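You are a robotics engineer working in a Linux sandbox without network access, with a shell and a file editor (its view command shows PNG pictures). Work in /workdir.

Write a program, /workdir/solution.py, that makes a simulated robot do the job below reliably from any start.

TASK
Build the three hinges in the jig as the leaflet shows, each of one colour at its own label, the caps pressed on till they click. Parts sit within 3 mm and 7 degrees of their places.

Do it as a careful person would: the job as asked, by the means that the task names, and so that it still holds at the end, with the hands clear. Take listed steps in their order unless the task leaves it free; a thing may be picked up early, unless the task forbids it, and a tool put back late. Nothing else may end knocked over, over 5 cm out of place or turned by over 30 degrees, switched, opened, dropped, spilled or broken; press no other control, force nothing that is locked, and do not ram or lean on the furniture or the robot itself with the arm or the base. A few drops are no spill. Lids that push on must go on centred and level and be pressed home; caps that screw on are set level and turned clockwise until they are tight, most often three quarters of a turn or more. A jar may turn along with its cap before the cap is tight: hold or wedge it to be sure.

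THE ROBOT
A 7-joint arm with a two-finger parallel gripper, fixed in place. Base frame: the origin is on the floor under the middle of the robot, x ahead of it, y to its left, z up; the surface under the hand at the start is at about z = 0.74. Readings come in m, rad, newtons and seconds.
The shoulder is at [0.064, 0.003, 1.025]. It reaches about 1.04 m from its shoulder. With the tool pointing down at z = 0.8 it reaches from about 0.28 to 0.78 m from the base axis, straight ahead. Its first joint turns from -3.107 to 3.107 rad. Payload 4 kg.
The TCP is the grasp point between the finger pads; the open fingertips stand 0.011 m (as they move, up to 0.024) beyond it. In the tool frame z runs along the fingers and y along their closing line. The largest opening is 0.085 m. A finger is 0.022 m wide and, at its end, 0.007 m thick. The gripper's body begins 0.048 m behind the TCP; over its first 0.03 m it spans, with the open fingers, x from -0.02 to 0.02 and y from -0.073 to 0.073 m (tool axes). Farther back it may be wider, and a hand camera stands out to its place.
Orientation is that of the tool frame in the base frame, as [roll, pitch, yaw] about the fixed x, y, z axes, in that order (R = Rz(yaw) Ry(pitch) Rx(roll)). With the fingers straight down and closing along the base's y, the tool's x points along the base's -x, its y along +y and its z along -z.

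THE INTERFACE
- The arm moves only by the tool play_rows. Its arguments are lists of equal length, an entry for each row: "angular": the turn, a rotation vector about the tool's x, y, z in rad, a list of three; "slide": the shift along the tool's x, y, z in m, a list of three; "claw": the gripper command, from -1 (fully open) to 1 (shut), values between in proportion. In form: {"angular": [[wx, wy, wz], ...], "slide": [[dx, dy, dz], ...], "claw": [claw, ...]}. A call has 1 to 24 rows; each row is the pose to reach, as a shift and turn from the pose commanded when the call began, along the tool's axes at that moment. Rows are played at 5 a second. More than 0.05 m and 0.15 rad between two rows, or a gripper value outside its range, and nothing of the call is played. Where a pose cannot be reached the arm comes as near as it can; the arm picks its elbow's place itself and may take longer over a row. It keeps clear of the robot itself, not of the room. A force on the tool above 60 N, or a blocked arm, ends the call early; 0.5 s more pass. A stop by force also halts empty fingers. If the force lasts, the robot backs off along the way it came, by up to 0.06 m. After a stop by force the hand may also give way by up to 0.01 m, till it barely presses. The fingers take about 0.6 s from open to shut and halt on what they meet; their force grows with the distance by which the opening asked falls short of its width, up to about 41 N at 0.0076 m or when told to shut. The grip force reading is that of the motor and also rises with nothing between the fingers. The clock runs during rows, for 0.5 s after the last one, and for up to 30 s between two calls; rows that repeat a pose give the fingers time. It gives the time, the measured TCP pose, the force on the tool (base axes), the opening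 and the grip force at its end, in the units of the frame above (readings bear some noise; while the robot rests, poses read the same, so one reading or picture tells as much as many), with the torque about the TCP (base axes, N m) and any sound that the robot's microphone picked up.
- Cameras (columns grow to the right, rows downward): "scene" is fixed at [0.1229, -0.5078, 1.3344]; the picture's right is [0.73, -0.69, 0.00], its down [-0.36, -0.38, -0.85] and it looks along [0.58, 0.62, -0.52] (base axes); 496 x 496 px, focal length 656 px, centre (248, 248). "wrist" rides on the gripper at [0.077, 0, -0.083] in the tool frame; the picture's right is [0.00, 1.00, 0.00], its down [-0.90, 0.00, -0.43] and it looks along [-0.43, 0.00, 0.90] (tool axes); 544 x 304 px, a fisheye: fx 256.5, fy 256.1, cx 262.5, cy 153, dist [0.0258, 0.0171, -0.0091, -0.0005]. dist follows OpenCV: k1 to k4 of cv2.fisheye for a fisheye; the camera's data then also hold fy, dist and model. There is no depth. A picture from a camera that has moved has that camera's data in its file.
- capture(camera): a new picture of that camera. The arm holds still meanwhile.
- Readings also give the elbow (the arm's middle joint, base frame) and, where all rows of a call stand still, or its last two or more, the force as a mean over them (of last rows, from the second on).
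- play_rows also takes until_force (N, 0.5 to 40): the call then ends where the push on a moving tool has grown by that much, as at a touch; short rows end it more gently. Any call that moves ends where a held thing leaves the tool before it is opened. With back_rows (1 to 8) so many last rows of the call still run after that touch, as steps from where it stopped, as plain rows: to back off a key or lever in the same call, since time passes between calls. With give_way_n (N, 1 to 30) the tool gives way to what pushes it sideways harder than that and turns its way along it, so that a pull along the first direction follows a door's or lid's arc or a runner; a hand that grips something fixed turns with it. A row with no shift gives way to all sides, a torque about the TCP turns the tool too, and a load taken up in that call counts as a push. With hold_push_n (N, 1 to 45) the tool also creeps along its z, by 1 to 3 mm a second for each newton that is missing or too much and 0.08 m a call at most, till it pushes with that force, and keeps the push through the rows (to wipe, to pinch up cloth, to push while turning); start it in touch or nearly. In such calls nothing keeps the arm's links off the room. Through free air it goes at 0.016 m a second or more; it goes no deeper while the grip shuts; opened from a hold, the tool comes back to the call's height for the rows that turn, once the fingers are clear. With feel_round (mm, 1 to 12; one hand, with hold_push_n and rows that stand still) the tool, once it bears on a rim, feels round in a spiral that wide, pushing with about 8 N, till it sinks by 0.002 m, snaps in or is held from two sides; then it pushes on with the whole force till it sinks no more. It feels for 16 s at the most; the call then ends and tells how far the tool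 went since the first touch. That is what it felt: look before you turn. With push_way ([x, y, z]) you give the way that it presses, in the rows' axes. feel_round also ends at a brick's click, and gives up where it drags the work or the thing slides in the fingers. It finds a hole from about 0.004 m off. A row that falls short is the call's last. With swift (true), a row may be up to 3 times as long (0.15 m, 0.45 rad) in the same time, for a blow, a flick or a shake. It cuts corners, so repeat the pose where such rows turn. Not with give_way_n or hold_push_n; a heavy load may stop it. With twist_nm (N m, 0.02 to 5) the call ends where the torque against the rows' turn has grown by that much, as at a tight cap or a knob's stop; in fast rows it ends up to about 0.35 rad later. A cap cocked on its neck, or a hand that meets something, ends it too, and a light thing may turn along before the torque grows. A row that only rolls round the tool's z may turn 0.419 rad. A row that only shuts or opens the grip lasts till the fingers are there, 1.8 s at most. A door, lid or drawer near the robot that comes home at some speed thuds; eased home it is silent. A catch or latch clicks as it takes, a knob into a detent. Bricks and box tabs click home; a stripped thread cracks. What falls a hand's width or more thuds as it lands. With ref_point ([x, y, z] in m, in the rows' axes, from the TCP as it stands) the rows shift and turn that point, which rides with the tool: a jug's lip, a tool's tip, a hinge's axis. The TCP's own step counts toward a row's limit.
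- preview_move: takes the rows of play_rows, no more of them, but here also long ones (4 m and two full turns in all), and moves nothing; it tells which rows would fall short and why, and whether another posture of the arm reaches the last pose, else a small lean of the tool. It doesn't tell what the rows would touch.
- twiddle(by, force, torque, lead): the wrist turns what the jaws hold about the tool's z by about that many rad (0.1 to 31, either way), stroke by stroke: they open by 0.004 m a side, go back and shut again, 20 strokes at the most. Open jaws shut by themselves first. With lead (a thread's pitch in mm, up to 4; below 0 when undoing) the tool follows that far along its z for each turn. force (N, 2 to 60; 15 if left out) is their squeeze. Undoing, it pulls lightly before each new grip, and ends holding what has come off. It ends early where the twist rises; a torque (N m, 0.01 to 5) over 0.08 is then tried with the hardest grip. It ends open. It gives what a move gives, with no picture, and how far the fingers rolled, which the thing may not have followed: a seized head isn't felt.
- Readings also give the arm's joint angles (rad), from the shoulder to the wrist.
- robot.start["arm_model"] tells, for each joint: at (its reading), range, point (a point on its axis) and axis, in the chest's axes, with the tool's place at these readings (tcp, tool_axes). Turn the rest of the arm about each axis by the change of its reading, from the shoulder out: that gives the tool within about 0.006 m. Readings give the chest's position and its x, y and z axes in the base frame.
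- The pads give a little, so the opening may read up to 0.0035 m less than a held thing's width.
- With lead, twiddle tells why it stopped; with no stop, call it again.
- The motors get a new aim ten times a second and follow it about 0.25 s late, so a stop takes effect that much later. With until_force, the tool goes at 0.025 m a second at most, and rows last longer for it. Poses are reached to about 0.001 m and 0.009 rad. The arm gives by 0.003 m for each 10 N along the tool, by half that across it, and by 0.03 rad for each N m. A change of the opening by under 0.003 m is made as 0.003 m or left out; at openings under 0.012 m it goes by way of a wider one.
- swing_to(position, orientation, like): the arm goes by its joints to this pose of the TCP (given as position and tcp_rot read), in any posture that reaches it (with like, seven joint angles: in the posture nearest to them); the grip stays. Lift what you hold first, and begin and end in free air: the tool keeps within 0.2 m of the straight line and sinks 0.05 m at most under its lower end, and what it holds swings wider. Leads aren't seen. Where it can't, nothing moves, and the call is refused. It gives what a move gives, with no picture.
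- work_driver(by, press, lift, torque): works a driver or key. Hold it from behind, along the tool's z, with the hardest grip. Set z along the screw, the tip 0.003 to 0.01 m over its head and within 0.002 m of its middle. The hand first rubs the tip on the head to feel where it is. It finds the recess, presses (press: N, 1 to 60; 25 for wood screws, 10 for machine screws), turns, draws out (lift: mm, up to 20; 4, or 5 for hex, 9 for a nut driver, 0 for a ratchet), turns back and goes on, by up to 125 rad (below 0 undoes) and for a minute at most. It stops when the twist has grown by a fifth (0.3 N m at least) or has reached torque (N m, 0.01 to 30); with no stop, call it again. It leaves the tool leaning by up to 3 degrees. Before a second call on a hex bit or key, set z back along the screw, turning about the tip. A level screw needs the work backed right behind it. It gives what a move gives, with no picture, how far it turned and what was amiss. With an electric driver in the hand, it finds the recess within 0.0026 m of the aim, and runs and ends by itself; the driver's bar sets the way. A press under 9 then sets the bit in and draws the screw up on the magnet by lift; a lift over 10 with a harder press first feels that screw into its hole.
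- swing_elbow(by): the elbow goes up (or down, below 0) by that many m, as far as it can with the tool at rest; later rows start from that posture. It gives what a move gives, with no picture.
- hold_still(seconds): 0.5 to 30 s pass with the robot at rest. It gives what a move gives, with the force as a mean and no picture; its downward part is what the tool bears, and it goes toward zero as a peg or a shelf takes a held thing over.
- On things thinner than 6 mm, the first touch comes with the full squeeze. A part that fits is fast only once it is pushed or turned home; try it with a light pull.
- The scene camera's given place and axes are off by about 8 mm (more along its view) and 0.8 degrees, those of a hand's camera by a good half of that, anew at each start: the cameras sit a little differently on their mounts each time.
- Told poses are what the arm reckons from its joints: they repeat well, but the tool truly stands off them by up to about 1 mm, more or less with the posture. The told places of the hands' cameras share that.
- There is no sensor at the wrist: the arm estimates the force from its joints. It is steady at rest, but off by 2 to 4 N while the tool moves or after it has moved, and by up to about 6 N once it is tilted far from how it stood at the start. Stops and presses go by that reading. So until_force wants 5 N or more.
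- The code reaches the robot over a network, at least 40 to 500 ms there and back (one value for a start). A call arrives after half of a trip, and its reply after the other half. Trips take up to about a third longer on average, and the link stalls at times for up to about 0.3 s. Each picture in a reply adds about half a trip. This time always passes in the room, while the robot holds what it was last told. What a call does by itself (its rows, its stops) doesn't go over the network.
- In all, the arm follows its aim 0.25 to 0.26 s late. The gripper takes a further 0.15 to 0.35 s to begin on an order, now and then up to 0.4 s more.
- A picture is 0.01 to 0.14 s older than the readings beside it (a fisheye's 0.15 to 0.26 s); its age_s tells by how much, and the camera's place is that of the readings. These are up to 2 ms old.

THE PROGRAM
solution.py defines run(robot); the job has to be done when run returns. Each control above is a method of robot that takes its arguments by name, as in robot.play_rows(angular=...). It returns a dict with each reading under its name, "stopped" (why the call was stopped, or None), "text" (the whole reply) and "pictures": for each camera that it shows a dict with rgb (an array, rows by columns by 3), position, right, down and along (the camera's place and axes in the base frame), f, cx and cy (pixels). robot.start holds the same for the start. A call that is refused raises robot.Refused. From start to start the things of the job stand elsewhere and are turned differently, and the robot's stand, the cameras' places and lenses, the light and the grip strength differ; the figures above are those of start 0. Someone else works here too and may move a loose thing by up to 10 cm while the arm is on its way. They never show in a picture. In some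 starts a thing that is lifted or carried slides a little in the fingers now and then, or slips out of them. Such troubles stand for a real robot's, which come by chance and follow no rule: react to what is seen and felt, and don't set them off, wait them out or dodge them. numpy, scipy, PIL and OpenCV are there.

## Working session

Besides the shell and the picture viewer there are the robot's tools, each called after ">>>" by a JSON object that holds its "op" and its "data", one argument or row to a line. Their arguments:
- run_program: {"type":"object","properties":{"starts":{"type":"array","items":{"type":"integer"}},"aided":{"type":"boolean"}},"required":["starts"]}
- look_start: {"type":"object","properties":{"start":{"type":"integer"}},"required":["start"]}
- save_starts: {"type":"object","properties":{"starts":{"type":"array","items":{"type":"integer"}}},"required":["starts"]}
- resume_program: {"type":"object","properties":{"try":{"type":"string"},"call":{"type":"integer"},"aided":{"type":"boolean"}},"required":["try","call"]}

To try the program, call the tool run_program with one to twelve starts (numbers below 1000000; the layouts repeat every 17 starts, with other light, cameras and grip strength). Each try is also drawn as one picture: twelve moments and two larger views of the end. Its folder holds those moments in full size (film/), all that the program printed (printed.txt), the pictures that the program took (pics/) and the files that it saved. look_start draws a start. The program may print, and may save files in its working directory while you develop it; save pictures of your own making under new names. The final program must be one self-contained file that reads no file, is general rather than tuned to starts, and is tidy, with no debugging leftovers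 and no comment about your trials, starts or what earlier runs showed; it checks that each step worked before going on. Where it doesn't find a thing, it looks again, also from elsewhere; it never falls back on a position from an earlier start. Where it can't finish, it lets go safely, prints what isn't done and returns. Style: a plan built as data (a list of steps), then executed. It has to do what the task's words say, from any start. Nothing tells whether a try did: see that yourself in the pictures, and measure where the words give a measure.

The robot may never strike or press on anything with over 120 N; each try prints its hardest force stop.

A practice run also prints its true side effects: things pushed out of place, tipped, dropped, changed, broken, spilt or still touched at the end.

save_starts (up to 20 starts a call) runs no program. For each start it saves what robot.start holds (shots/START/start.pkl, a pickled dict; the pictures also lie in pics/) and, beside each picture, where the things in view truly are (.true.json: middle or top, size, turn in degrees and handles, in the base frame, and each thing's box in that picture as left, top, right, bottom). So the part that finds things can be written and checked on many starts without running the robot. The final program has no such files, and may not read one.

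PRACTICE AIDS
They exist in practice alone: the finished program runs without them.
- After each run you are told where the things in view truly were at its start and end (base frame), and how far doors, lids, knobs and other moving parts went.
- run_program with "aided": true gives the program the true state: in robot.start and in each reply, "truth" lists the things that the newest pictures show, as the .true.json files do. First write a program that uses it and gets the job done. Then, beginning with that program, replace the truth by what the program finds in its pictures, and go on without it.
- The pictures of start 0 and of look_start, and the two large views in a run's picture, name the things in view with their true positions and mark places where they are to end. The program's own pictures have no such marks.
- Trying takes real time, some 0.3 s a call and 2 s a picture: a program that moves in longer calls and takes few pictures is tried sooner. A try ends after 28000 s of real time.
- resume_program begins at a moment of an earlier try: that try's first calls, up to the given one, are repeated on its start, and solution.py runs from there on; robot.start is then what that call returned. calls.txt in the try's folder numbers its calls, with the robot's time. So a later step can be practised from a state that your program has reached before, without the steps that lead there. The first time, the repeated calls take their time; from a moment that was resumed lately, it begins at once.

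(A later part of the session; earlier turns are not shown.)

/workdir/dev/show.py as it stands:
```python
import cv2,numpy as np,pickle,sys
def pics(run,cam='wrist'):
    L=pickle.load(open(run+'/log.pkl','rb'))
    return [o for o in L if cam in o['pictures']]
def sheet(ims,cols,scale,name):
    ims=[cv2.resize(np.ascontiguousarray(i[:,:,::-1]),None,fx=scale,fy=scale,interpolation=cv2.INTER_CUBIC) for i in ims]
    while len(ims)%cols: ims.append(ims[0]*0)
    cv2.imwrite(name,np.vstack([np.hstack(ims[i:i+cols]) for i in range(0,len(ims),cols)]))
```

```bash
cd /workdir; cat dev/meas.py; cat solution.py | tail -70; ls runs/007_start6/pics runs/007_start7/pics runs/007_start16/pics
```

```text
"""offline: measure dimensions and mount error by bundle adjustment"""
import numpy as np, cv2, math, pickle
from scipy.spatial.transform import Rotation as Rot
from scipy.optimize import least_squares
np.set_printoptions(suppress=True,precision=3,linewidth=170)
def pose(R=np.eye(3),p=(0,0,0)):
    T=np.eye(4);T[:3,:3]=R;T[:3,3]=p;return T
def twist(x): return pose(Rot.from_rotvec(x[3:6]).as_matrix(),x[:3])
def ap(T,P): return P@T[:3,:3].T+T[:3,3]
inv=np.linalg.inv
def flat(x,y,z,yaw): return pose(Rot.from_euler('z',yaw).as_matrix(),(x,y,z))
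class View:
    def __init__(s,pic):
        s.pic=pic; s.img=cv2.GaussianBlur(pic['rgb'].astype(np.float32),(0,0),.6)
        R=np.array([pic['right'],pic['down'],pic['along']]).T
        s.told=pose(Rot.from_matrix(R).as_matrix(),pic['position'])
    def px(s,C):
        c=s.pic
        if 'dist' not in c: return np.stack([c['cx']+c['f']*C[...,0]/C[...,2],c['cy']+c['f']*C[...,1]/C[...,2]],-1)
        r=np.hypot(C[...,0],C[...,1])+1e-12;t=np.arctan2(r,C[...,2]);k=c['dist'];q=t*t
        d=t*(1+q*(k[0]+q*(k[1]+q*(k[2]+q*k[3]))))/r
        return np.stack([c['cx']+c['f']*d*C[...,0],c['cy']+c['fy']*d*C[...,1]],-1)
def circle(r,z,n=32,c=(0,0)):
    a=np.arange(n)*2*np.pi/n+.05
    return np.c_[c[0]+r*np.cos(a),c[1]+r*np.sin(a),np.full(n,z)],np.c_[-np.sin(a),np.cos(a),0*a]
def seg(a,b,n):
    a=np.array(a,float);b=np.array(b,float);t=(np.arange(n)+.5)/n
    return a+(b-a)*t[:,None],np.tile((b-a)/np.linalg.norm(b-a),(n,1))
def sil(r,z0,z1,e,n):
    d=max(math.hypot(e[0],e[1]),r*1.001);a=math.atan2(e[1],e[0]);b=math.acos(r/d)
    return [seg([r*math.cos(a+k*b),r*math.sin(a+k*b),z0],[r*math.cos(a+k*b),r*math.sin(a+k*b),z1],n) for k in(-1,1)]
def dome(r,z,e,n=32):
    v=e-[0,0,z];d=np.linalg.norm(v);v=v/d;a=np.cross(v,[0,0,1.]);a/=np.linalg.norm(a);b=np.cross(v,a)
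    t=np.arange(n)[:,None]*2*np.pi/n
    return [0,0,z]+v*r*r/d+r*math.sqrt(1-r*r/d/d)*(a*np.cos(t)+b*np.sin(t)),-a*np.sin(t)+b*np.cos(t)
def cyl(P,r,z0,z1): return np.maximum(np.hypot(P[...,0],P[...,1])-r,np.maximum(z0-P[...,2],P[...,2]-z1))
def box(P,lo,hi): return np.maximum(np.array(lo)-P,P-np.array(hi)).max(-1)
def cat(L): return np.vstack([l[0] for l in L]),np.vstack([l[1] for l in L])
def rect(x0,x1,y0,y1,z,nx,ny): return [seg([x0,y0,z],[x1,y0,z],nx),seg([x0,y1,z],[x1,y1,z],nx),seg([x0,y0,z],[x0,y1,z],ny),seg([x1,y0,z],[x1,y1,z],ny)]
# all in mm
D=dict(sR=8.8,sh=4.2,sH=36,st=2,sL=45,rR=8.6,rh=4.2,rH=36,rt=2,rL=40.3,pR=3.8,pH=53,pT=3.2,hR=8,hH=16,wR=8.8,wh=4.3,w0=9,w1=14,cR=8.8,cS=3.8,c0=6,c1=14.2,
 jL=150,jW=30,jH=22,kR=9.3,kw=2.6,kL=46,kx=-14,ky=6,kp=94,lx0=-23,lx1=46,ly0=-33,ly1=-15,oR=8,oh=4.3,oH=7,nR=6)
def model(kind,d,e):
    if kind=='square':
        L=[circle(d['sR'],d['sH']),circle(d['sR'],0),circle(d['sh'],d['sH'],16)]+sil(d['sR'],0,d['sH'],e,12)
        for y in(-d['st'],d['st']):
            L+=[seg([11,y,z],[44,y,z],14) if 0 else seg([11,y,z],[d['sL']-1,y,z],14) for z in(0,d['sH'])]+[seg([d['sL'],y,0],[d['sL'],y,d['sH']],12)]
        L+=[seg([d['sL'],-1.2,z],[d['sL'],1.2,z],2) for z in(0,d['sH'])]
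        f=lambda P:np.minimum(cyl(P,d['sR'],0,d['sH']),box(P,[0,-d['st'],0],[d['sL'],d['st'],d['sH']]))
    if kind=='round':
        H=d['rH'];c=d['rL']-H/2
        L=[circle(d['rR'],H),circle(d['rR'],0),circle(d['rh'],H,16)]+sil(d['rR'],0,H,e,12)
        a=np.linspace(-1.5,1.5,20)
        for y in(-d['rt'],d['rt']):
            L+=[seg([11,y,z],[c,y,z],5) for z in(0,H)]+[(np.c_[c+H/2*np.cos(a),0*a+y,H/2+H/2*np.sin(a)],np.c_[-np.sin(a),0*a,np.cos(a)])]
        f=lambda P:np.minimum(cyl(P,d['rR'],0,H),np.maximum(np.maximum(abs(P[...,1])-d['rt'],-P[...,0]),np.hypot(np.maximum(P[...,0]-c,0),P[...,2]-H/2)-H/2))
    if kind=='pin':
        L=[circle(d['pT'],d['pH'],14),circle(d['hR'],d['hH']),circle(d['hR'],0)]+sil(d['pR'],d['hH'],d['pH']-2,e,12)+sil(d['hR'],0,d['hH'],e,6)
        f=lambda P:np.minimum(cyl(P,d['pT'],0,d['pH']),np.minimum(cyl(P,d['pR'],0,d['pH']-2),cyl(P,d['hR'],0,d['hH'])))
    if kind=='washer':
        L=[circle(d['wR'],d['w1']),circle(d['wR'],d['w0']),circle(d['wh'],d['w1'],16),circle(d['nR'],0)]+sil(d['nR'],0,d['w0'],e,3)
        f=lambda P:np.minimum(cyl(P,d['wR'],d['w0'],d['w1']),cyl(P,d['nR'],0,d['w0']))
    if kind=='holder':
        L=[circle(d['oR'],d['oH']),circle(d['oR'],0),circle(d['oh'],d['oH'],16)]
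        f=lambda P:cyl(P,d['oR'],0,d['oH'])
    if kind=='cap':
        L=[circle(d['cR'],d['c0']),dome(d['cR'],d['c1'],e),circle(d['cS'],0,14)]+sil(d['cR'],d['c0'],d['c1'],e,4)+sil(d['cS'],1,d['c0'],e,3)
        f=lambda P:np.minimum(np.minimum(cyl(P,d['cR'],d['c0'],d['c1']),cyl(P,d['cS'],0,d['c0'])),np.maximum(np.linalg.norm(P-[0,0,d['c1']],axis=-1)-d['cR'],d['c1']-P[...,2]))
    if kind=='jig':
        H=d['jH'];L=rect(-d['jL'],d['jL'],-d['jW'],d['jW'],H,60,14)+rect(-d['jL'],d['jL'],-d['jW'],d['jW'],0,30,7)
        for k in(-1,0,1):
            x=d['kx']+k*d['kp'];y=d['ky']
            P,T=circle(d['kR'],H,28,(x,y));L+=[(P[2:-2],T[2:-2])]
            L+=[seg([x+11,y+s*d['kw'],H],[x+d['kL']-1,y+s*d['kw'],H],12) for s in(-1,1)]+[seg([x+d['kL'],y-1.5,H],[x+d['kL'],y+1.5,H],2)]
            L+=rect(x+d['lx0'],x+d['lx1'],y+d['ly0'],y+d['ly1'],H,16,5)
        f=lambda P:box(P,[-d['jL'],-d['jW'],0],[d['jL'],d['jW'],H])
    return *cat(L),f
STEP=np.array([.8,1.6,3,5,8,11,14,17,20,24,28,32,36,40,45,50])
def visible(P,f,e):
    v=e-P;v/=np.linalg.norm(v,axis=1)[:,None]
    return (f(P[:,None]+v[:,None]*STEP[:,None])+.03*STEP).min(1)>-.03
def fingers(uv): # rough, open hand
    u,v=uv[...,0],uv[...,1];a=abs(u-270)
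    return (v>196)&(a>80)&(a<125+(v-196)*1.3)
def search(v,uv,n,k):
    s=np.arange(-k-1,k+1.01,.5);t=np.c_[-n[:,1],n[:,0]]
    G=uv[:,None,None]+n[:,None,None]*s[:,None]+t[:,None,None]*np.array([-1,0,1.])[:,None,None]
    G=G.reshape(len(uv),-1,2).astype(np.float32)
    I=cv2.remap(v.img,G[...,0],G[...,1],cv2.INTER_CUBIC).reshape(len(uv),3,len(s),3).mean(1)
    g=np.linalg.norm(I[:,2:]-I[:,:-2],axis=-1);s=s[1:-1]
    pk=(g[:,1:-1]>=g[:,2:])&(g[:,1:-1]>g[:,:-2])
    sc=np.where(pk,np.sqrt(g[:,1:-1])*np.exp(-.5*(s[1:-1]/(.7*k))**2),0);i=sc.argmax(1)+1;r=np.arange(len(uv))
    a,b,c=g[r,i-1],g[r,i],g[r,i+1]
    return s[i]+.25*(a-c)/np.minimum(a-2*b+c,-1e-6)*(sc.max(1)>0),b*(sc.max(1)>0)
def bundle(views,things,D,free,ks=(6,4,2.5,2,1.5),mount=None,pv=None,sig=(1e-4,1e-4),maxd=330):
    """things: [kind,T(mm),free mask]"""
    mount=np.zeros(6) if mount is None else mount; pv=np.zeros((len(views),6)) if pv is None else pv
    S=np.array([1,1,1,1e-3,1e-3,1e-3])
    def cam(i,mount,pv):
        T=views[i].told.copy();T[:3,3]*=1e3
        return T@twist(mount*S)@twist(pv[i]*S)
    def pr(i,j,mount,pv,D,dj):
        M=inv(cam(i,mount,pv))@things[j][1]@twist(dj*S);e=inv(M)[:3,3]
        P,T,f=model(things[j][0],D,e)
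        return M,P,T,f,e
    for k in ks:
        rows=[];N=6+6*len(views)+6*len(things)+len(free);H=np.zeros((N,N));g=np.zeros(N);res=[];dbg=[]
        for i,v in enumerate(views):
            for j,t in enumerate(things):
                M,P,T,f,e=pr(i,j,mount,pv,D,np.zeros(6))
                if np.linalg.norm(e)>maxd: continue
                uv=v.px(ap(M,P));d=v.px(ap(M,P+T*.2))-uv;l=np.linalg.norm(d,axis=1);n=np.c_[-d[:,1],d[:,0]]/l[:,None]
                ok=visible(P,f,e)&~fingers(uv)&(uv[:,0]>30)&(uv[:,0]<510)&(uv[:,1]>6)&(uv[:,1]<298)&(l>.05)
                if t[0]=='cap': ok[32:64]&=P[32:64,2]>D['c1']
                if ok.sum()<8: continue
                uv=uv[ok];n=n[ok];r,st=search(v,uv,n,k)
                w=st**2/(st**2+8**2)/(1+(r/(.3*k))**2)**2/.3**2*.3
                idx=[];J=[]
                def col(mount,pv,D,dj):
                    M,P,_,_,_=pr(i,j,mount,pv,D,dj);return ((v.px(ap(M,P[ok]))-uv)*n).sum(1)/.01
                for a in range(6):
                    E=np.eye(6)[a]*.01;c=col(mount+E,pv,D,np.zeros(6));J+=[c,c];idx+=[a,6+6*i+a]
                    if t[2][a]: J.append(col(mount,pv,D,E));idx.append(6+6*len(views)+6*j+a)
                for a,nm in enumerate(free):
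                    if nm[0] in {'square':'s','round':'r','pin':'ph','washer':'wn','cap':'c','holder':'o','jig':'jkl'}[t[0]]:
                        J.append(col(mount,pv,{**D,nm:D[nm]+.01},np.zeros(6)));idx.append(N-len(free)+a)
                J=np.array(J).T;H[np.ix_(idx,idx)]+=J.T@(J*w[:,None]);g[idx]+=J.T@(w*r);res+=list(r[st>8]);dbg.append((i,uv,n,r,st))
        pw=np.tile([1/sig[0]**2]*3+[1/sig[1]**2]*3,len(views));a=np.arange(6,6+6*len(views));H[a,a]+=pw;g[a]-=pw*pv.ravel()
        H+=np.eye(N)*1e-3;a=np.arange(N-len(free),N);H[a,a]+=.3
        x=np.linalg.solve(H,g);mount=mount+x[:6];pv=pv+x[6:6+6*len(views)].reshape(-1,6)
        for j,t in enumerate(things): t[1]=t[1]@twist(x[6+6*len(views)+6*j:][:6]*S)
        for a,nm in enumerate(free): D[nm]+=x[N-len(free)+a]
        print(k,'med res %.3f'%np.median(np.abs(res)),len(res),mount)
    return mount,pv,dbg
def overlay(views,dbg,i,sc=3):
    im=cv2.resize(views[i].pic['rgb'],None,fx=sc,fy=sc,interpolation=cv2.INTER_CUBIC).copy()
    for k,uv,n,r,st in dbg:
        if k==i:
            for p,s in zip(uv,st): cv2.circle(im,tuple(np.round((p+.5)*sc-.5).astype(int)),1,(255,0,0) if s>8 else (0,255,255),-1)
    return im
        ang = [Rot.from_matrix(s.R.T @ R).as_rotvec().tolist() for p, R in poses]
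        sl = [(s.R.T @ (p - s.p)).tolist() for p, R in poses]
        o = s.r.play_rows(angular=ang, slide=sl, claw=[s.claw] * len(poses), **kw)
        s.last = o
        if o['stopped']:
            s.p = np.array(o['position']); s.R = rpy(o['tcp_rot'])
        else:
            s.p, s.R = poses[-1]
        return o
    def go(s, p, R=None, step=.04, claw=None, rest=0, **kw):
        p = np.array(p, float); R = s.R if R is None else R
        w = Rot.from_matrix(s.R.T @ R).as_rotvec()
        n = max(1, math.ceil(np.linalg.norm(p - s.p) / step), math.ceil(np.linalg.norm(w) / .14))
        P = [(s.p + (p - s.p) * k / n, s.R @ Rot.from_rotvec(w * k / n).as_matrix()) for k in range(1, n + 1)]
        P += [P[-1]] * rest
        for i in range(0, len(P), 24):
            o = s.rows(P[i:i + 24], claw, **kw)
            if o['stopped']: break
        return o
    def shot(s, cam='wrist'):
        o = s.r.capture(camera=cam); s.log.append({k: v for k, v in o.items()}); return o
    def save(s): pickle.dump(s.log, open('log.pkl', 'wb'))
CAM = np.array([.077, 0, -.083]); CAMR = np.array([[0, 1, 0], [-.903, 0, -.43], [-.43, 0, .903]]).T
def view(target, dist, yaw, pitch, off=0.):
    R = down(yaw, pitch)
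    ax = R @ CAMR @ np.array([0, math.sin(off), math.cos(off)])
    return np.array(target) - ax * dist - R @ CAM, R
def claw_of(w): return float(np.clip(1-2*w/.085,-1,1))
def say(a,tag):
    o=a.last;Rm = rpy(o['tcp_rot'])
    extra=[l for l in o['text'].split('\n') if l.split(':')[0] not in ('t','position','tcp_rot','force','wrist_torque','gripper_width','gripper_force','joint angles','elbow','chest position','chest axes',"joints allow a turn about the tool's z of",'mean force')]
    print(tag, 't', o['t'], 'pos',o['position'],'err', np.round((np.array(o['position'])-a.p)*1e3,1), np.round(Rot.from_matrix(Rm@a.R.T).as_rotvec()*1e3,0), 'F',o['force'], 'w',o['gripper_width'],o['gripper_force'], o['stopped'],extra)
def exact(a,p,R):
    a.go(p,R,rest=1)
    for i in range(3):
        e=np.array(a.last['position'])-p
        if np.linalg.norm(e[:2])<.00025: break
        a.go(a.p-e,rest=1)
def _shot(s,cam='wrist',tag=''):
    o=s.r.capture(camera=cam); s.log.append({**s.last,**o,'tag':tag,'cmd':(s.p.copy(),s.R.copy())}); return o
Arm.shot=_shot
def turn_to(a,p,h0,h1,pitch=0):
    n=max(1,int(abs(h1-h0)/120)+1);p0=a.p.copy()
    for k in range(1,n+1): a.go(p0+(np.array(p)-p0)*k/n,down(math.radians(h0+(h1-h0)*k/n),pitch))
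def run(robot):
    a = Arm(robot)
    T=robot.start['truth']
    p=np.array([.5,0.05,1.03]); R=down(math.pi)
    a.last = robot.swing_to(position=p.tolist(), orientation=Rot.from_matrix(R).as_euler('xyz').tolist(), like=[0.1,.5,0,1.4,0,1.25,0])
    a.p,a.R=p,R
    H=[180]
    def see(t,h,pit,d=.165):
        p,R=view(t,d,math.radians(h),math.radians(pit),off=.12)
        a.go([a.p[0],a.p[1],.93]); a.go(a.p,down(math.radians(H[0])))
        turn_to(a,[min(p[0],.68),p[1],.93],H[0],h);H[0]=h
        a.go(p+[0,0,.04],R);a.go(p,R,rest=1);say(a,'');a.shot()
    for t in T:
        if 'leaf' in t['name'] and t['tilt']>45:
            c=t['centre']
            if c[0]>.7:
                see(c,180,-25);see(c,180,-50);see(c,180,-75,.19)
            else:
                see(c,180,-25);see(c,180,20);see(c,180,-65,.19);see(c,30,25);see(c,90,10)
    for t in T:
        if 'leaf' in t['name'] and t['tilt']<45 and t['centre'][0]<.65:
            c=t['centre']
            for h in (t['yaw']+90,t['yaw']-90):
                h%=360
                if 25<h<335: see(c,h,25,.17)
    a.save()
runs/007_start16/pics:
000_scene.json
000_scene.png
000_wrist.json
000_wrist.png
009_wrist.json
009_wrist.png
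016_wrist.json
016_wrist.png
024_wrist.json
024_wrist.png
033_wrist.json
033_wrist.png
041_wrist.json
041_wrist.png
048_wrist.json
048_wrist.png
056_wrist.json
056_wrist.png

runs/007_start6/pics:
000_scene.json
000_scene.png
000_wrist.json
000_wrist.png
009_wrist.json
009_wrist.png
016_wrist.json
016_wrist.png
024_wrist.json
024_wrist.png
032_wrist.json
032_wrist.png
041_wrist.json
041_wrist.png
048_wrist.json
048_wrist.png
057_wrist.json
057_wrist.png
064_wrist.json
064_wrist.png

runs/007_start7/pics:
000_scene.json
000_scene.png
000_wrist.json
000_wrist.png
009_wrist.json
009_wrist.png
016_wrist.json
016_wrist.png
024_wrist.json
024_wrist.png
033_wrist.json
033_wrist.png
040_wrist.json
040_wrist.png
049_wrist.json
049_wrist.png
058_wrist.json
058_wrist.png
066_wrist.json
066_wrist.png
```

```bash
cd /workdir; python3 -c "
import sys; sys.path.insert(0,'dev')
from show import *
for r,n in (('007_start6','a'),('007_start7','b'),('007_start16','c')):
    P=pics('runs/'+r)
    ims=[o['pictures']['wrist']['rgb'][70:250,150:400] for o in P]
    sheet(ims,3,2.4,'tmp/%s.png'%n)
"
```

```text
(no output)
```

View /workdir/tmp/a.png

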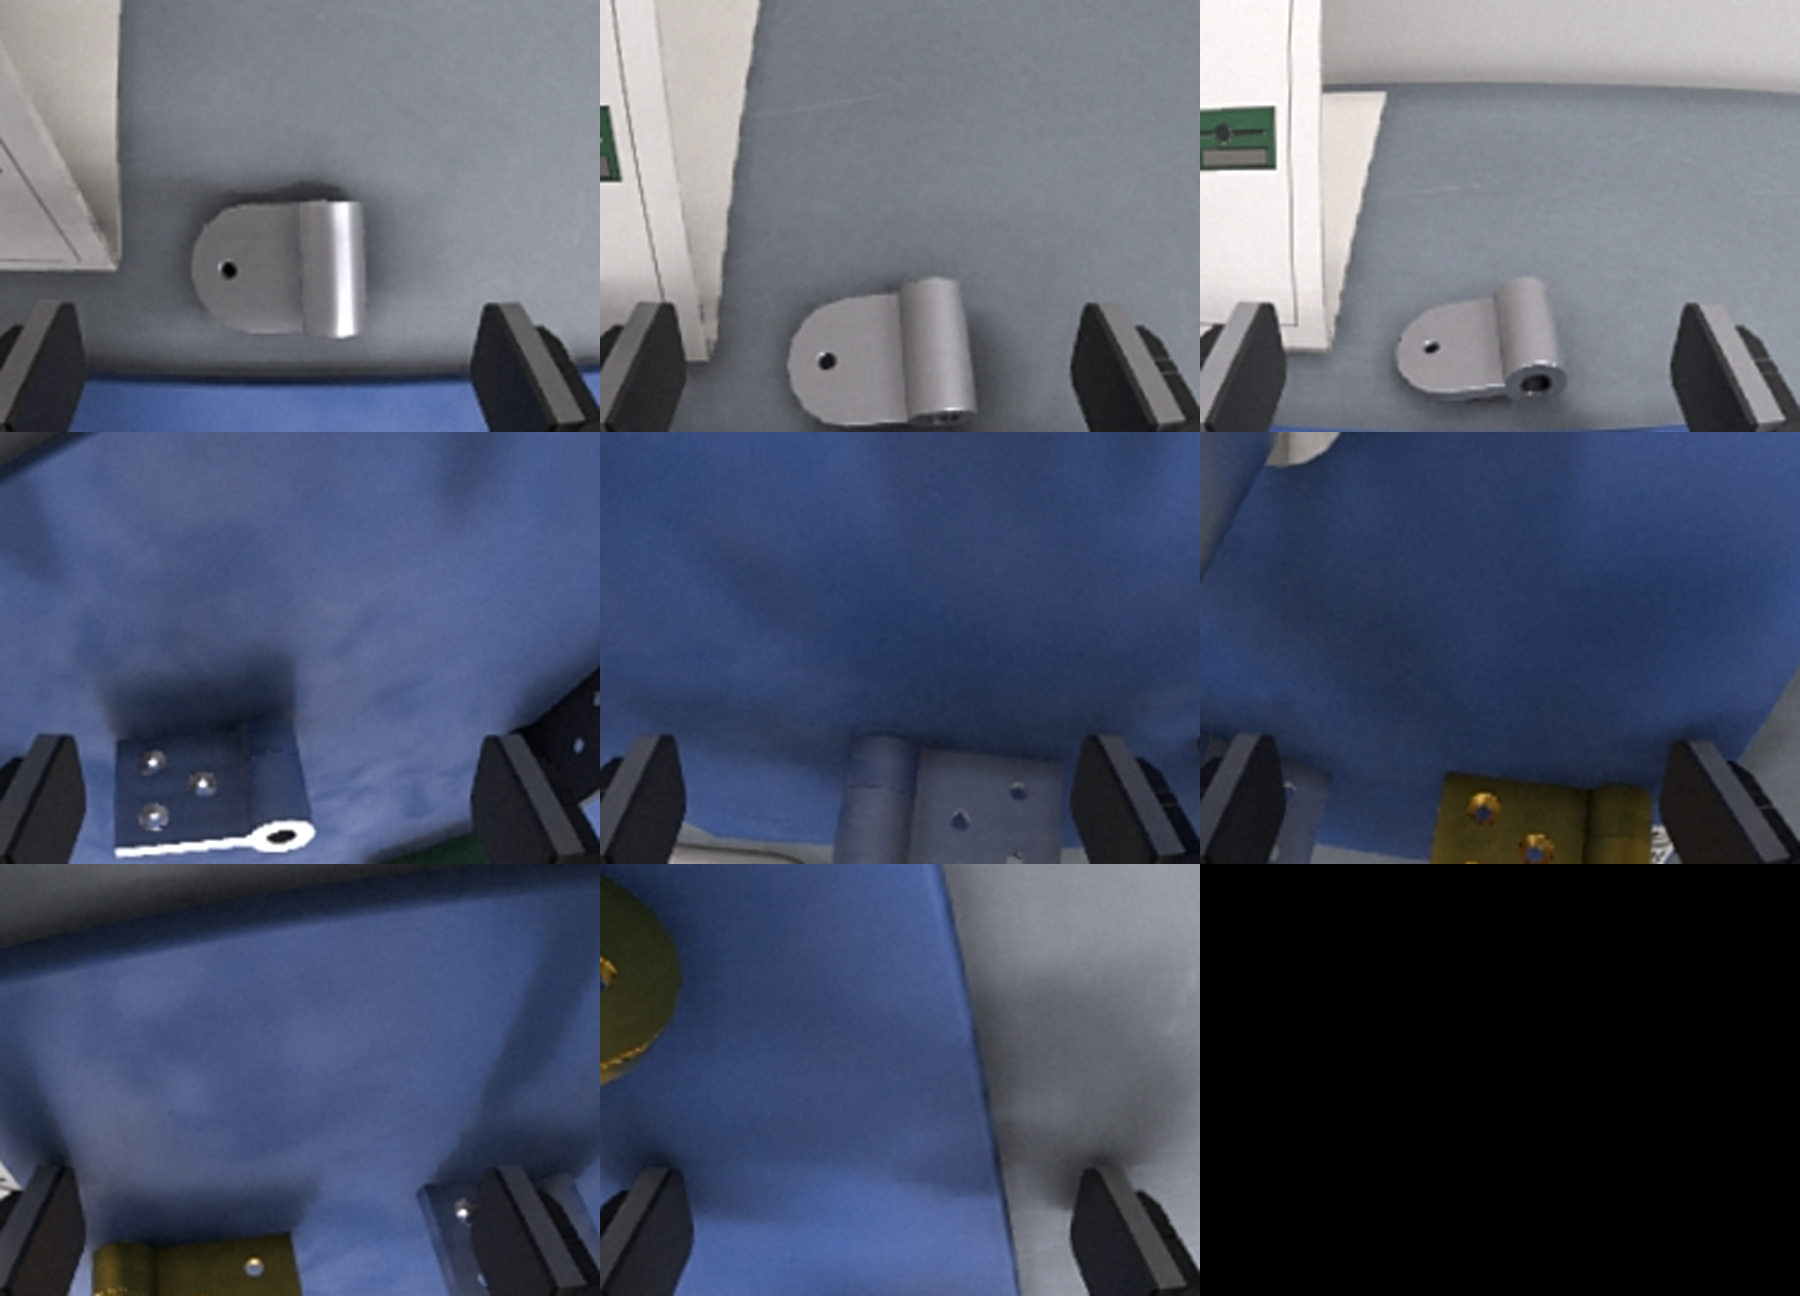

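View /workdir/tmp/b.png

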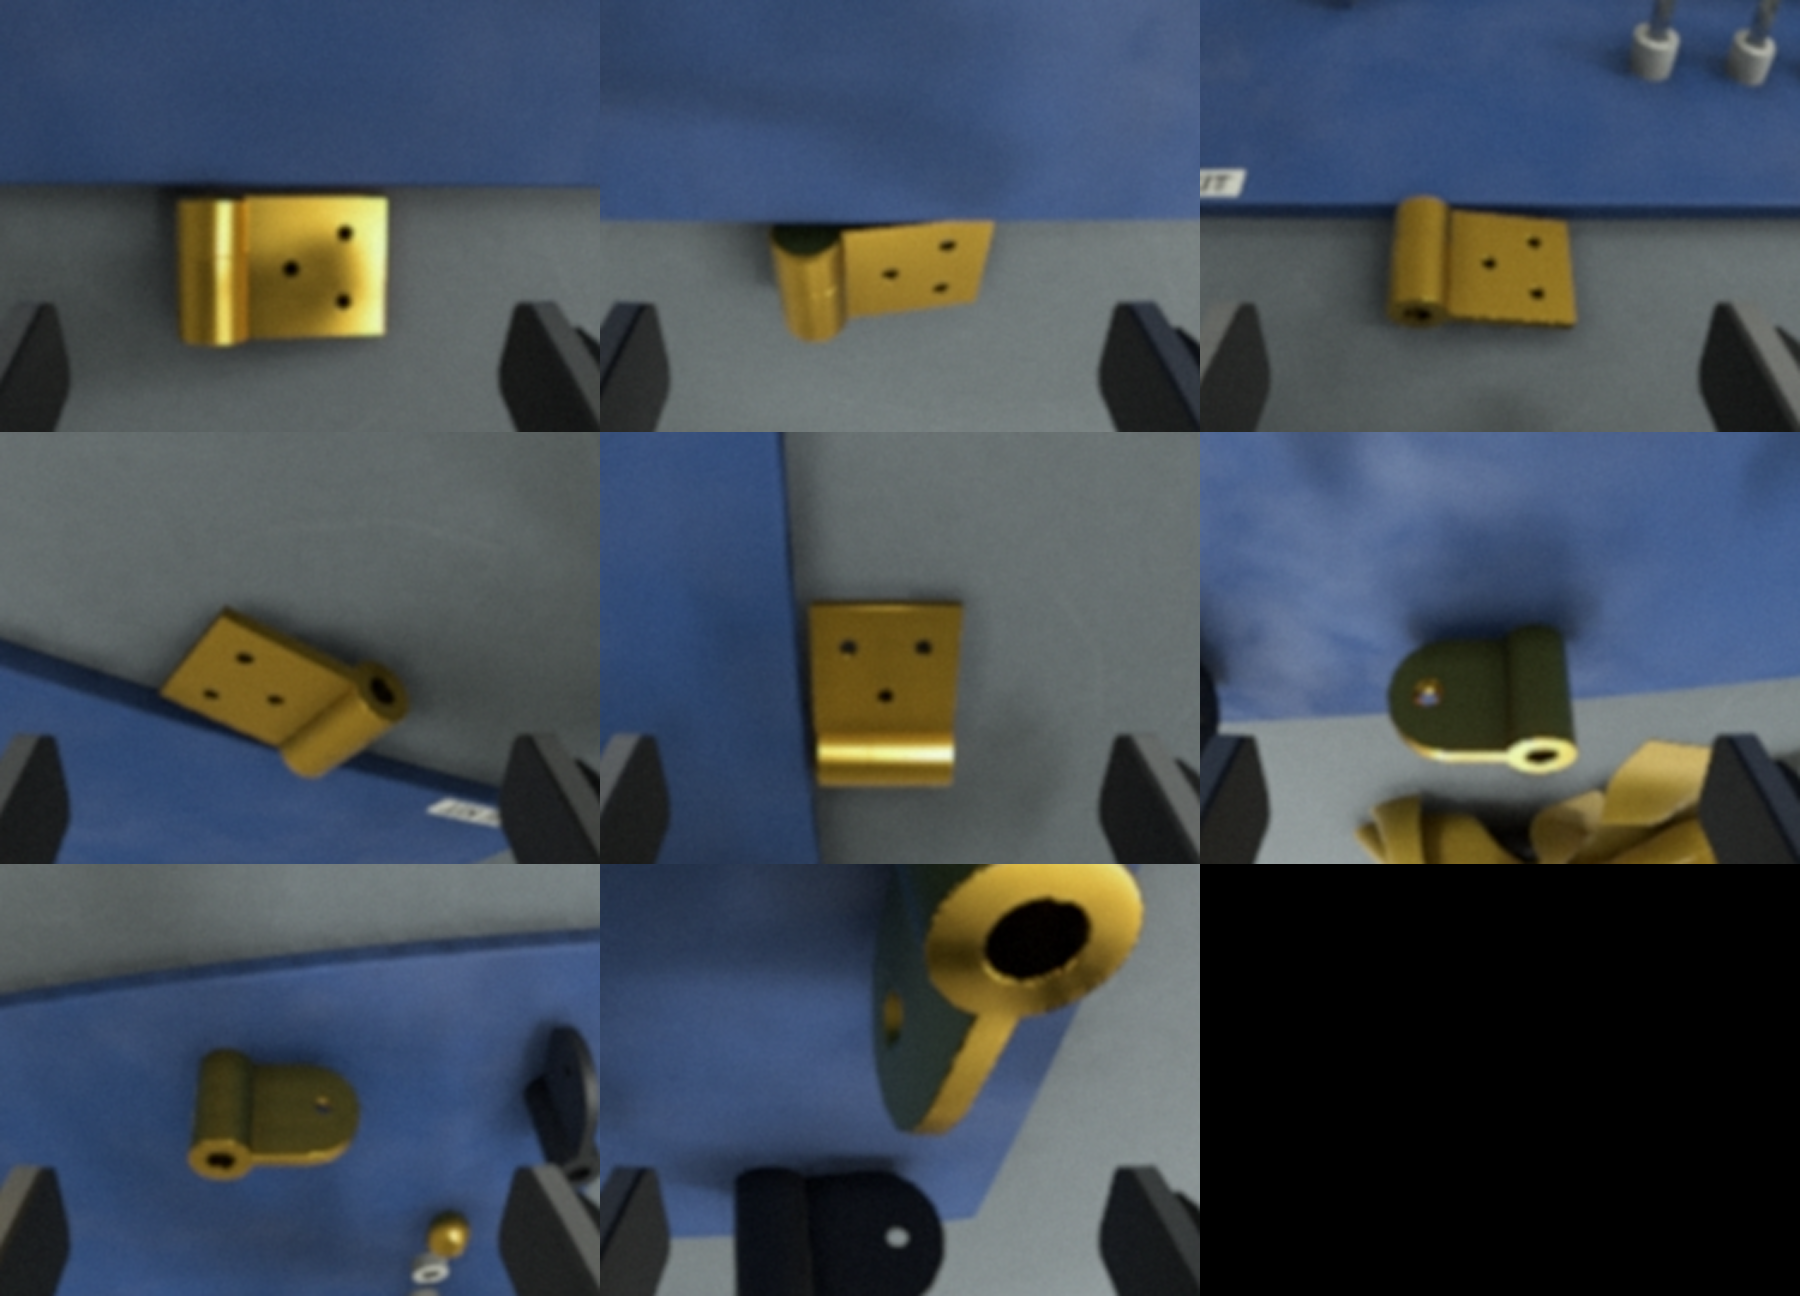

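View /workdir/tmp/c.png

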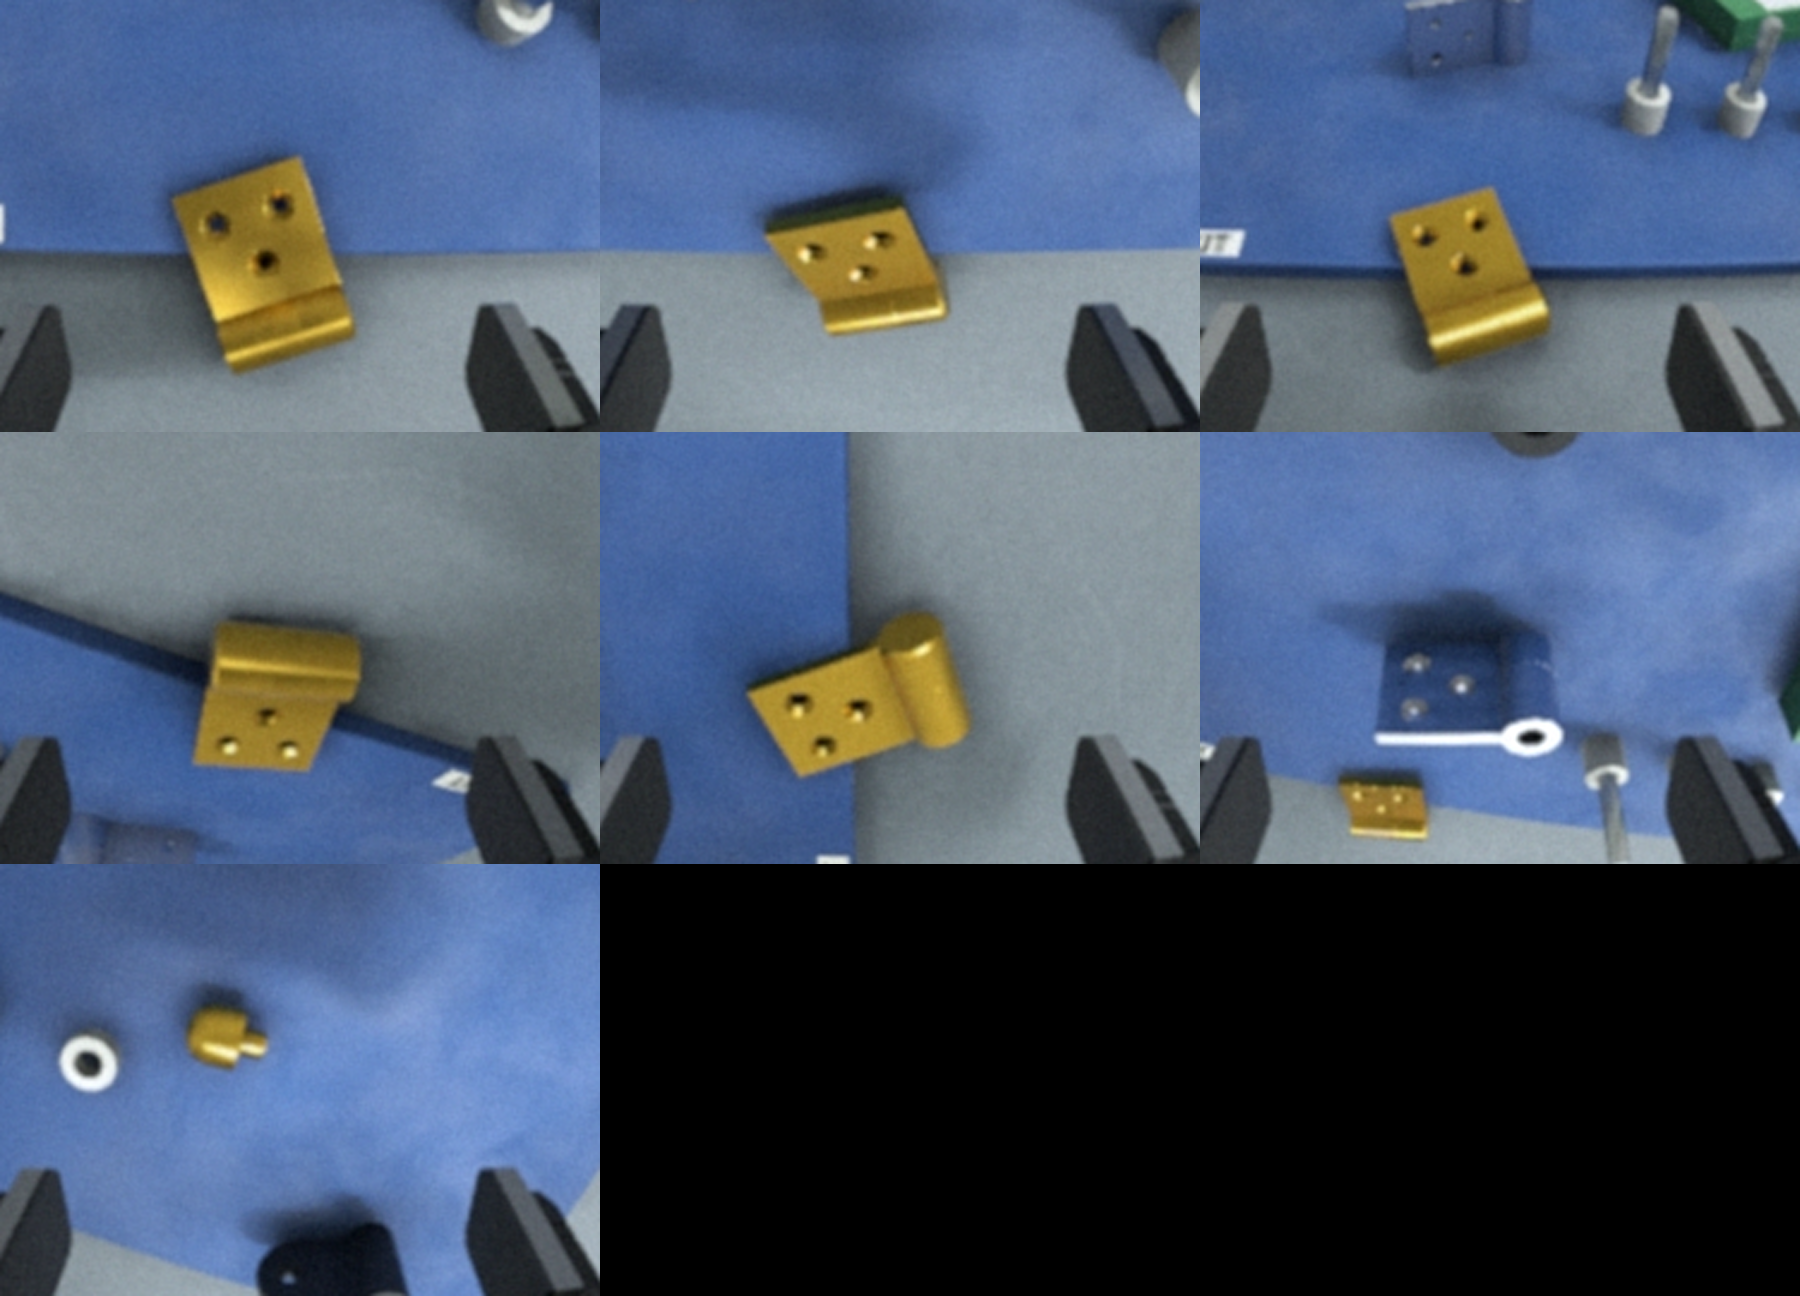

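```bash
cd /workdir; python3 -c "
import pickle,numpy as np,json
np.set_printoptions(suppress=True,precision=4,linewidth=170)
s=pickle.load(open('shots/0/start.pkl','rb'))
print(s.keys()); print(json.dumps(s['arm_model'],default=str))
for k in range(17):
    s=pickle.load(open('shots/%d/start.pkl'%k,'rb'))
    print(k,s['position'],s['chest position'],np.round(s['chest axes'],3).tolist(),s['joint angles'])
t=json.load(open('shots/0/pics/000_scene.true.json'))
print(t if isinstance(t,dict) else t[:3]); print([x['name'] for x in t])
L=pickle.load(open('runs/007_start7/log.pkl','rb'))
for o in L: print(o['position'],o['tcp_rot'],o['joint angles'])
"; python3 -c "
import cv2,numpy as np
ims=[cv2.resize(cv2.imread('/workdir/shots/%d/pics/000_scene.png'%k),(330,330),interpolation=cv2.INTER_AREA) for k in range(17)]
ims.append(ims[0]*0)
cv2.imwrite('/workdir/tmp/a.png',np.vstack([np.hstack(ims[i:i+6]) for i in range(0,18,6)]))"
```

```text
dict_keys(['stopped', 'text', 't', 'position', 'tcp_rot', 'force', 'wrist_torque', 'gripper_width', 'gripper_force', 'joint angles', 'elbow', 'chest position', 'chest axes', 'pictures', 'arm_model'])
{"at": [2.20924, -0.79709, 1.48528, 1.61129, 0.79447, 1.60361, 2.41362], "range": [[-3.05433, 3.05433], [-2.19911, 2.19911], [-3.05433, 3.05433], [0.03491, 2.53073], [-3.05433, 3.05433], [-2.04204, 2.04204], [-3.05433, 3.05433]], "point": [[0.06, 0.0, -0.1284], [0.0643, 0.0032, 0.0], [0.1591, -0.1139, 0.147], [0.2457, -0.2315, 0.2985], [0.3983, -0.0898, 0.3099], [0.4772, -0.0193, 0.3134], [0.4772, -0.0192, 0.1459]], "axis": [[0.0, 0.0, 1.0], [-0.8031, -0.5959, 0.0], [-0.4263, 0.5745, -0.6987], [-0.4835, 0.5081, 0.7128], [-0.7467, -0.6644, -0.0328], [-0.6647, 0.7471, -0.0005], [-0.0004, 0.0004, 1.0]], "slides": [false, false, false, false, false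, false, false], "tcp": [0.4772, -0.0192, 0.0039], "tool_axes": [[-1.0, 0.0009, -0.0004], [0.0009, 1.0, -0.0004], [0.0004, -0.0004, -1.0]]}
0 [0.4771, -0.0194, 1.0287] [0.0, 0.0001, 1.0248] [[1.0, -0.0, 0.0], [0.0, 1.0, 0.0], [0.0, 0.0, 1.0]] [2.21, -0.798, 1.485, 1.611, 0.794, 1.604, 2.414]
1 [0.4492, -0.2967, 1.0097] [-0.0002, 0.0001, 1.0248] [[1.0, -0.0, 0.0], [0.0, 1.0, 0.0], [0.0, 0.0, 1.0]] [-0.421, 0.468, 0.374, 1.389, -0.171, 1.316, -2.342]
2 [0.4971, -0.1834, 1.0031] [0.0001, 0.0002, 1.0248] [[1.0, -0.0, 0.0], [0.0, 1.0, 0.0], [0.0, 0.0, 1.0]] [0.052, 0.48, 0.71, 1.47, -0.316, 1.309, -2.457]
3 [0.5271, 0.1308, 1.0906] [-0.0, 0.0, 1.0248] [[1.0, -0.0, 0.0], [0.0, 1.0, 0.0], [0.0, 0.0, 1.0]] [-0.127, 0.508, -0.723, 1.162, 0.328, 1.583, 2.616]
4 [0.0112, -0.4307, 1.0049] [-0.0, 0.0002, 1.0249] [[1.0, 0.0, 0.0], [-0.0, 1.0, 0.0], [0.0, 0.0, 1.0]] [-1.676, 0.333, 0.016, 1.588, -0.005, 1.22, -1.449]
5 [0.2641, 0.3764, 1.0919] [0.0001, 0.0002, 1.0249] [[1.0, 0.0, 0.0], [-0.0, 1.0, 0.0], [0.0, 0.0, 1.0]] [1.11, 0.276, 0.054, 1.386, -0.016, 1.48, 2.086]
6 [0.3106, -0.2953, 1.0833] [-0.0001, -0.0, 1.0247] [[1.0, 0.0, 0.0], [0.0, 1.0, 0.0], [0.0, 0.0, 1.0]] [-0.862, 0.182, 0.01, 1.536, -0.002, 1.424, -2.267]
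7 [0.5201, 0.062, 1.0232] [-0.0002, -0.0, 1.0247] [[1.0, -0.0, 0.0], [0.0, 1.0, 0.0], [0.0, 0.0, 1.0]] [-0.447, 0.567, -0.984, 1.419, 0.471, 1.4, 2.599]
8 [0.4005, 0.2945, 0.9966] [-0.0, -0.0001, 1.0248] [[1.0, 0.0, 0.0], [0.0, 1.0, 0.0], [0.0, 0.0, 1.0]] [0.607, 0.386, -0.148, 1.545, 0.059, 1.215, 2.375]
9 [0.4462, 0.1063, 1.092] [-0.0001, -0.0001, 1.0248] [[1.0, 0.0, 0.0], [0.0, 1.0, 0.0], [0.0, 0.0, 1.0]] [-0.546, 0.468, -1.286, 1.445, 0.447, 1.555, 2.426]
10 [0.2776, -0.3194, 1.1034] [0.0001, -0.0, 1.0248] [[1.0, -0.0, 0.0], [0.0, 1.0, 0.0], [0.0, 0.0, 1.0]] [-0.972, 0.175, 0.005, 1.48, -0.002, 1.487, -2.166]
11 [0.3326, -0.3177, 1.0973] [0.0001, 0.0001, 1.0249] [[1.0, -0.0, 0.0], [0.0, 1.0, 0.0], [0.0, 0.0, 1.0]] [-0.833, 0.251, 0.042, 1.401, -0.01, 1.489, -2.267]
12 [0.4156, -0.1324, 1.0902] [0.0001, -0.0001, 1.025] [[1.0, 0.0, 0.0], [0.0, 1.0, 0.0], [0.0, 0.0, 1.0]] [0.147, 0.171, 0.618, 1.555, -0.099, 1.449, -2.665]
13 [0.4983, -0.0384, 0.9953] [0.0001, 0.0001, 1.0249] [[1.0, -0.0, 0.0], [0.0, 1.0, 0.0], [0.0, 0.0, 1.0]] [0.73, 0.674, 1.417, 1.616, -0.672, 1.44, -2.391]
14 [0.3213, -0.3449, 0.9943] [-0.0002, 0.0001, 1.0247] [[1.0, -0.0, 0.0], [0.0, 1.0, 0.0], [0.0, 0.0, 1.0]] [-0.911, 0.342, 0.019, 1.611, -0.007, 1.189, -2.21]
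15 [0.5377, 0.0788, 0.9956] [-0.0001, -0.0001, 1.0247] [[1.0, -0.0, 0.0], [0.0, 1.0, 0.0], [0.0, 0.0, 1.0]] [-0.377, 0.635, -0.958, 1.407, 0.52, 1.365, 2.548]
16 [0.4191, 0.1894, 1.0291] [-0.0, -0.0, 1.0249] [[1.0, -0.0, 0.0], [0.0, 1.0, 0.0], [0.0, 0.0, 1.0]] [-0.009, 0.323, -0.667, 1.602, 0.206, 1.288, 2.45]
{'time_s': 0.0, 'things': [{'name': 'hinge jig', 'centre': [0.69, 0.13, 0.761], 'size': [0.3, 0.06, 0.022], 'yaw': -90.0, 'tilt': 0, 'foot_top_z': [0.75, 0.772], 'box': [170, 236, 328, 339]}, {'name': 'square hinge leaf', 'centre': [0.654, 0.352, 0.768], 'size': [0.054, 0.018, 0.036], 'yaw': 174.0, 'tilt': 0, 'foot_top_z': [0.75, 0.786], 'box': [127, 221, 157, 249]}, {'name': 'hinge pin', 'centre': [0.59, 0.29, 0.776], 'size': [0.008, 0.008, 0.053], 'yaw': -90.0, 'tilt': 0, 'foot_top_z': [0.75, 0.803], 'box': [127, 244, 134, 266]}, {'name': 'bearing washer', 'centre': [0.59, 0.158, 0.761], 'size': [0.018, 0.017, 0.005], 'yaw': -90.0, 'tilt': 0, 'foot_top_z': [0.759, 0.764], 'box': [175, 296, 187, 305]}, {'name': 'round hinge leaf', 'centre': [0.717, -0.12, 0.768], 'size': [0.049, 0.017, 0.036], 'yaw': -180.0, 'tilt': 0, 'foot_top_z': [0.75, 0.786], 'box': [370, 326, 398, 360]}, {'name': 'square hinge leaf', 'centre': [0.548, 0.316, 0.768], 'size': [0.054, 0.018, 0.036], 'yaw': 83.0, 'tilt': 0, 'foot_top_z': [0.75, 0.786], 'box': [91, 250, 113, 284]}, {'name': 'hinge pin', 'centre': [0.59, 0.248, 0.776], 'size': [0.008, 0.008, 0.053], 'yaw': -90.0, 'tilt': 0, 'foot_top_z': [0.75, 0.803], 'box': [142, 254, 149, 276]}, {'name': 'bearing washer', 'centre': [0.59, 0.11, 0.761], 'size': [0.018, 0.017, 0.005], 'yaw': -90.0, 'tilt': 0, 'foot_top_z': [0.759, 0.764], 'box': [195, 309, 208, 319]}, {'name': 'round hinge leaf', 'centre': [0.645, -0.226, 0.768], 'size': [0.049,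 0.017, 0.036], 'yaw': 80.0, 'tilt': 0, 'foot_top_z': [0.75, 0.786], 'box': [401, 396, 436, 439]}, {'name': 'square hinge leaf', 'centre': [0.737, 0.391, 0.768], 'size': [0.054, 0.018, 0.036], 'yaw': -162.0, 'tilt': 0, 'foot_top_z': [0.75, 0.786], 'box': [156, 198, 178, 228]}, {'name': 'hinge pin', 'centre': [0.59, 0.206, 0.776], 'size': [0.008, 0.008, 0.053], 'yaw': -90.0, 'tilt': 0, 'foot_top_z': [0.75, 0.803], 'box': [158, 264, 165, 287]}, {'name': 'bearing washer', 'centre': [0.59, 0.062, 0.761], 'size': [0.018, 0.017, 0.005], 'yaw': -90.0, 'tilt': 0, 'foot_top_z': [0.759, 0.764], 'box': [216, 324, 229, 334]}, {'name': 'round hinge leaf', 'centre': [0.573, -0.23, 0.768], 'size': [0.049, 0.017, 0.036], 'yaw': -84.0, 'tilt': 0, 'foot_top_z': [0.75, 0.786], 'box': [360, 424, 402, 467]}, {'name': 'hinge cap', 'centre': [0.59, -0.029, 0.762], 'size': [0.018, 0.018, 0.023], 'yaw': -90.0, 'tilt': 0, 'foot_top_z': [0.751, 0.774], 'box': [261, 351, 274, 366]}, {'name': 'hinge cap', 'centre': [0.591, -0.095, 0.759], 'size': [0.018, 0.018, 0.023], 'yaw': 4.0, 'tilt': 94, 'foot_top_z': [0.746, 0.771], 'box': [295, 378, 312, 394]}, {'name': 'hinge cap', 'centre': [0.59, 0.014, 0.762], 'size': [0.018, 0.018, 0.023], 'yaw': -90.0, 'tilt': 0, 'foot_top_z': [0.751, 0.774], 'box': [239, 336, 252, 351]}]}Traceback (most recent call last):
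  File "<string>", line 10, in <module>
    print(t if isinstance(t,dict) else t[:3]); print([x['name'] for x in t])
                                                      ~^^^^^^^^
TypeError: string indices must be integers, not 'str'
```

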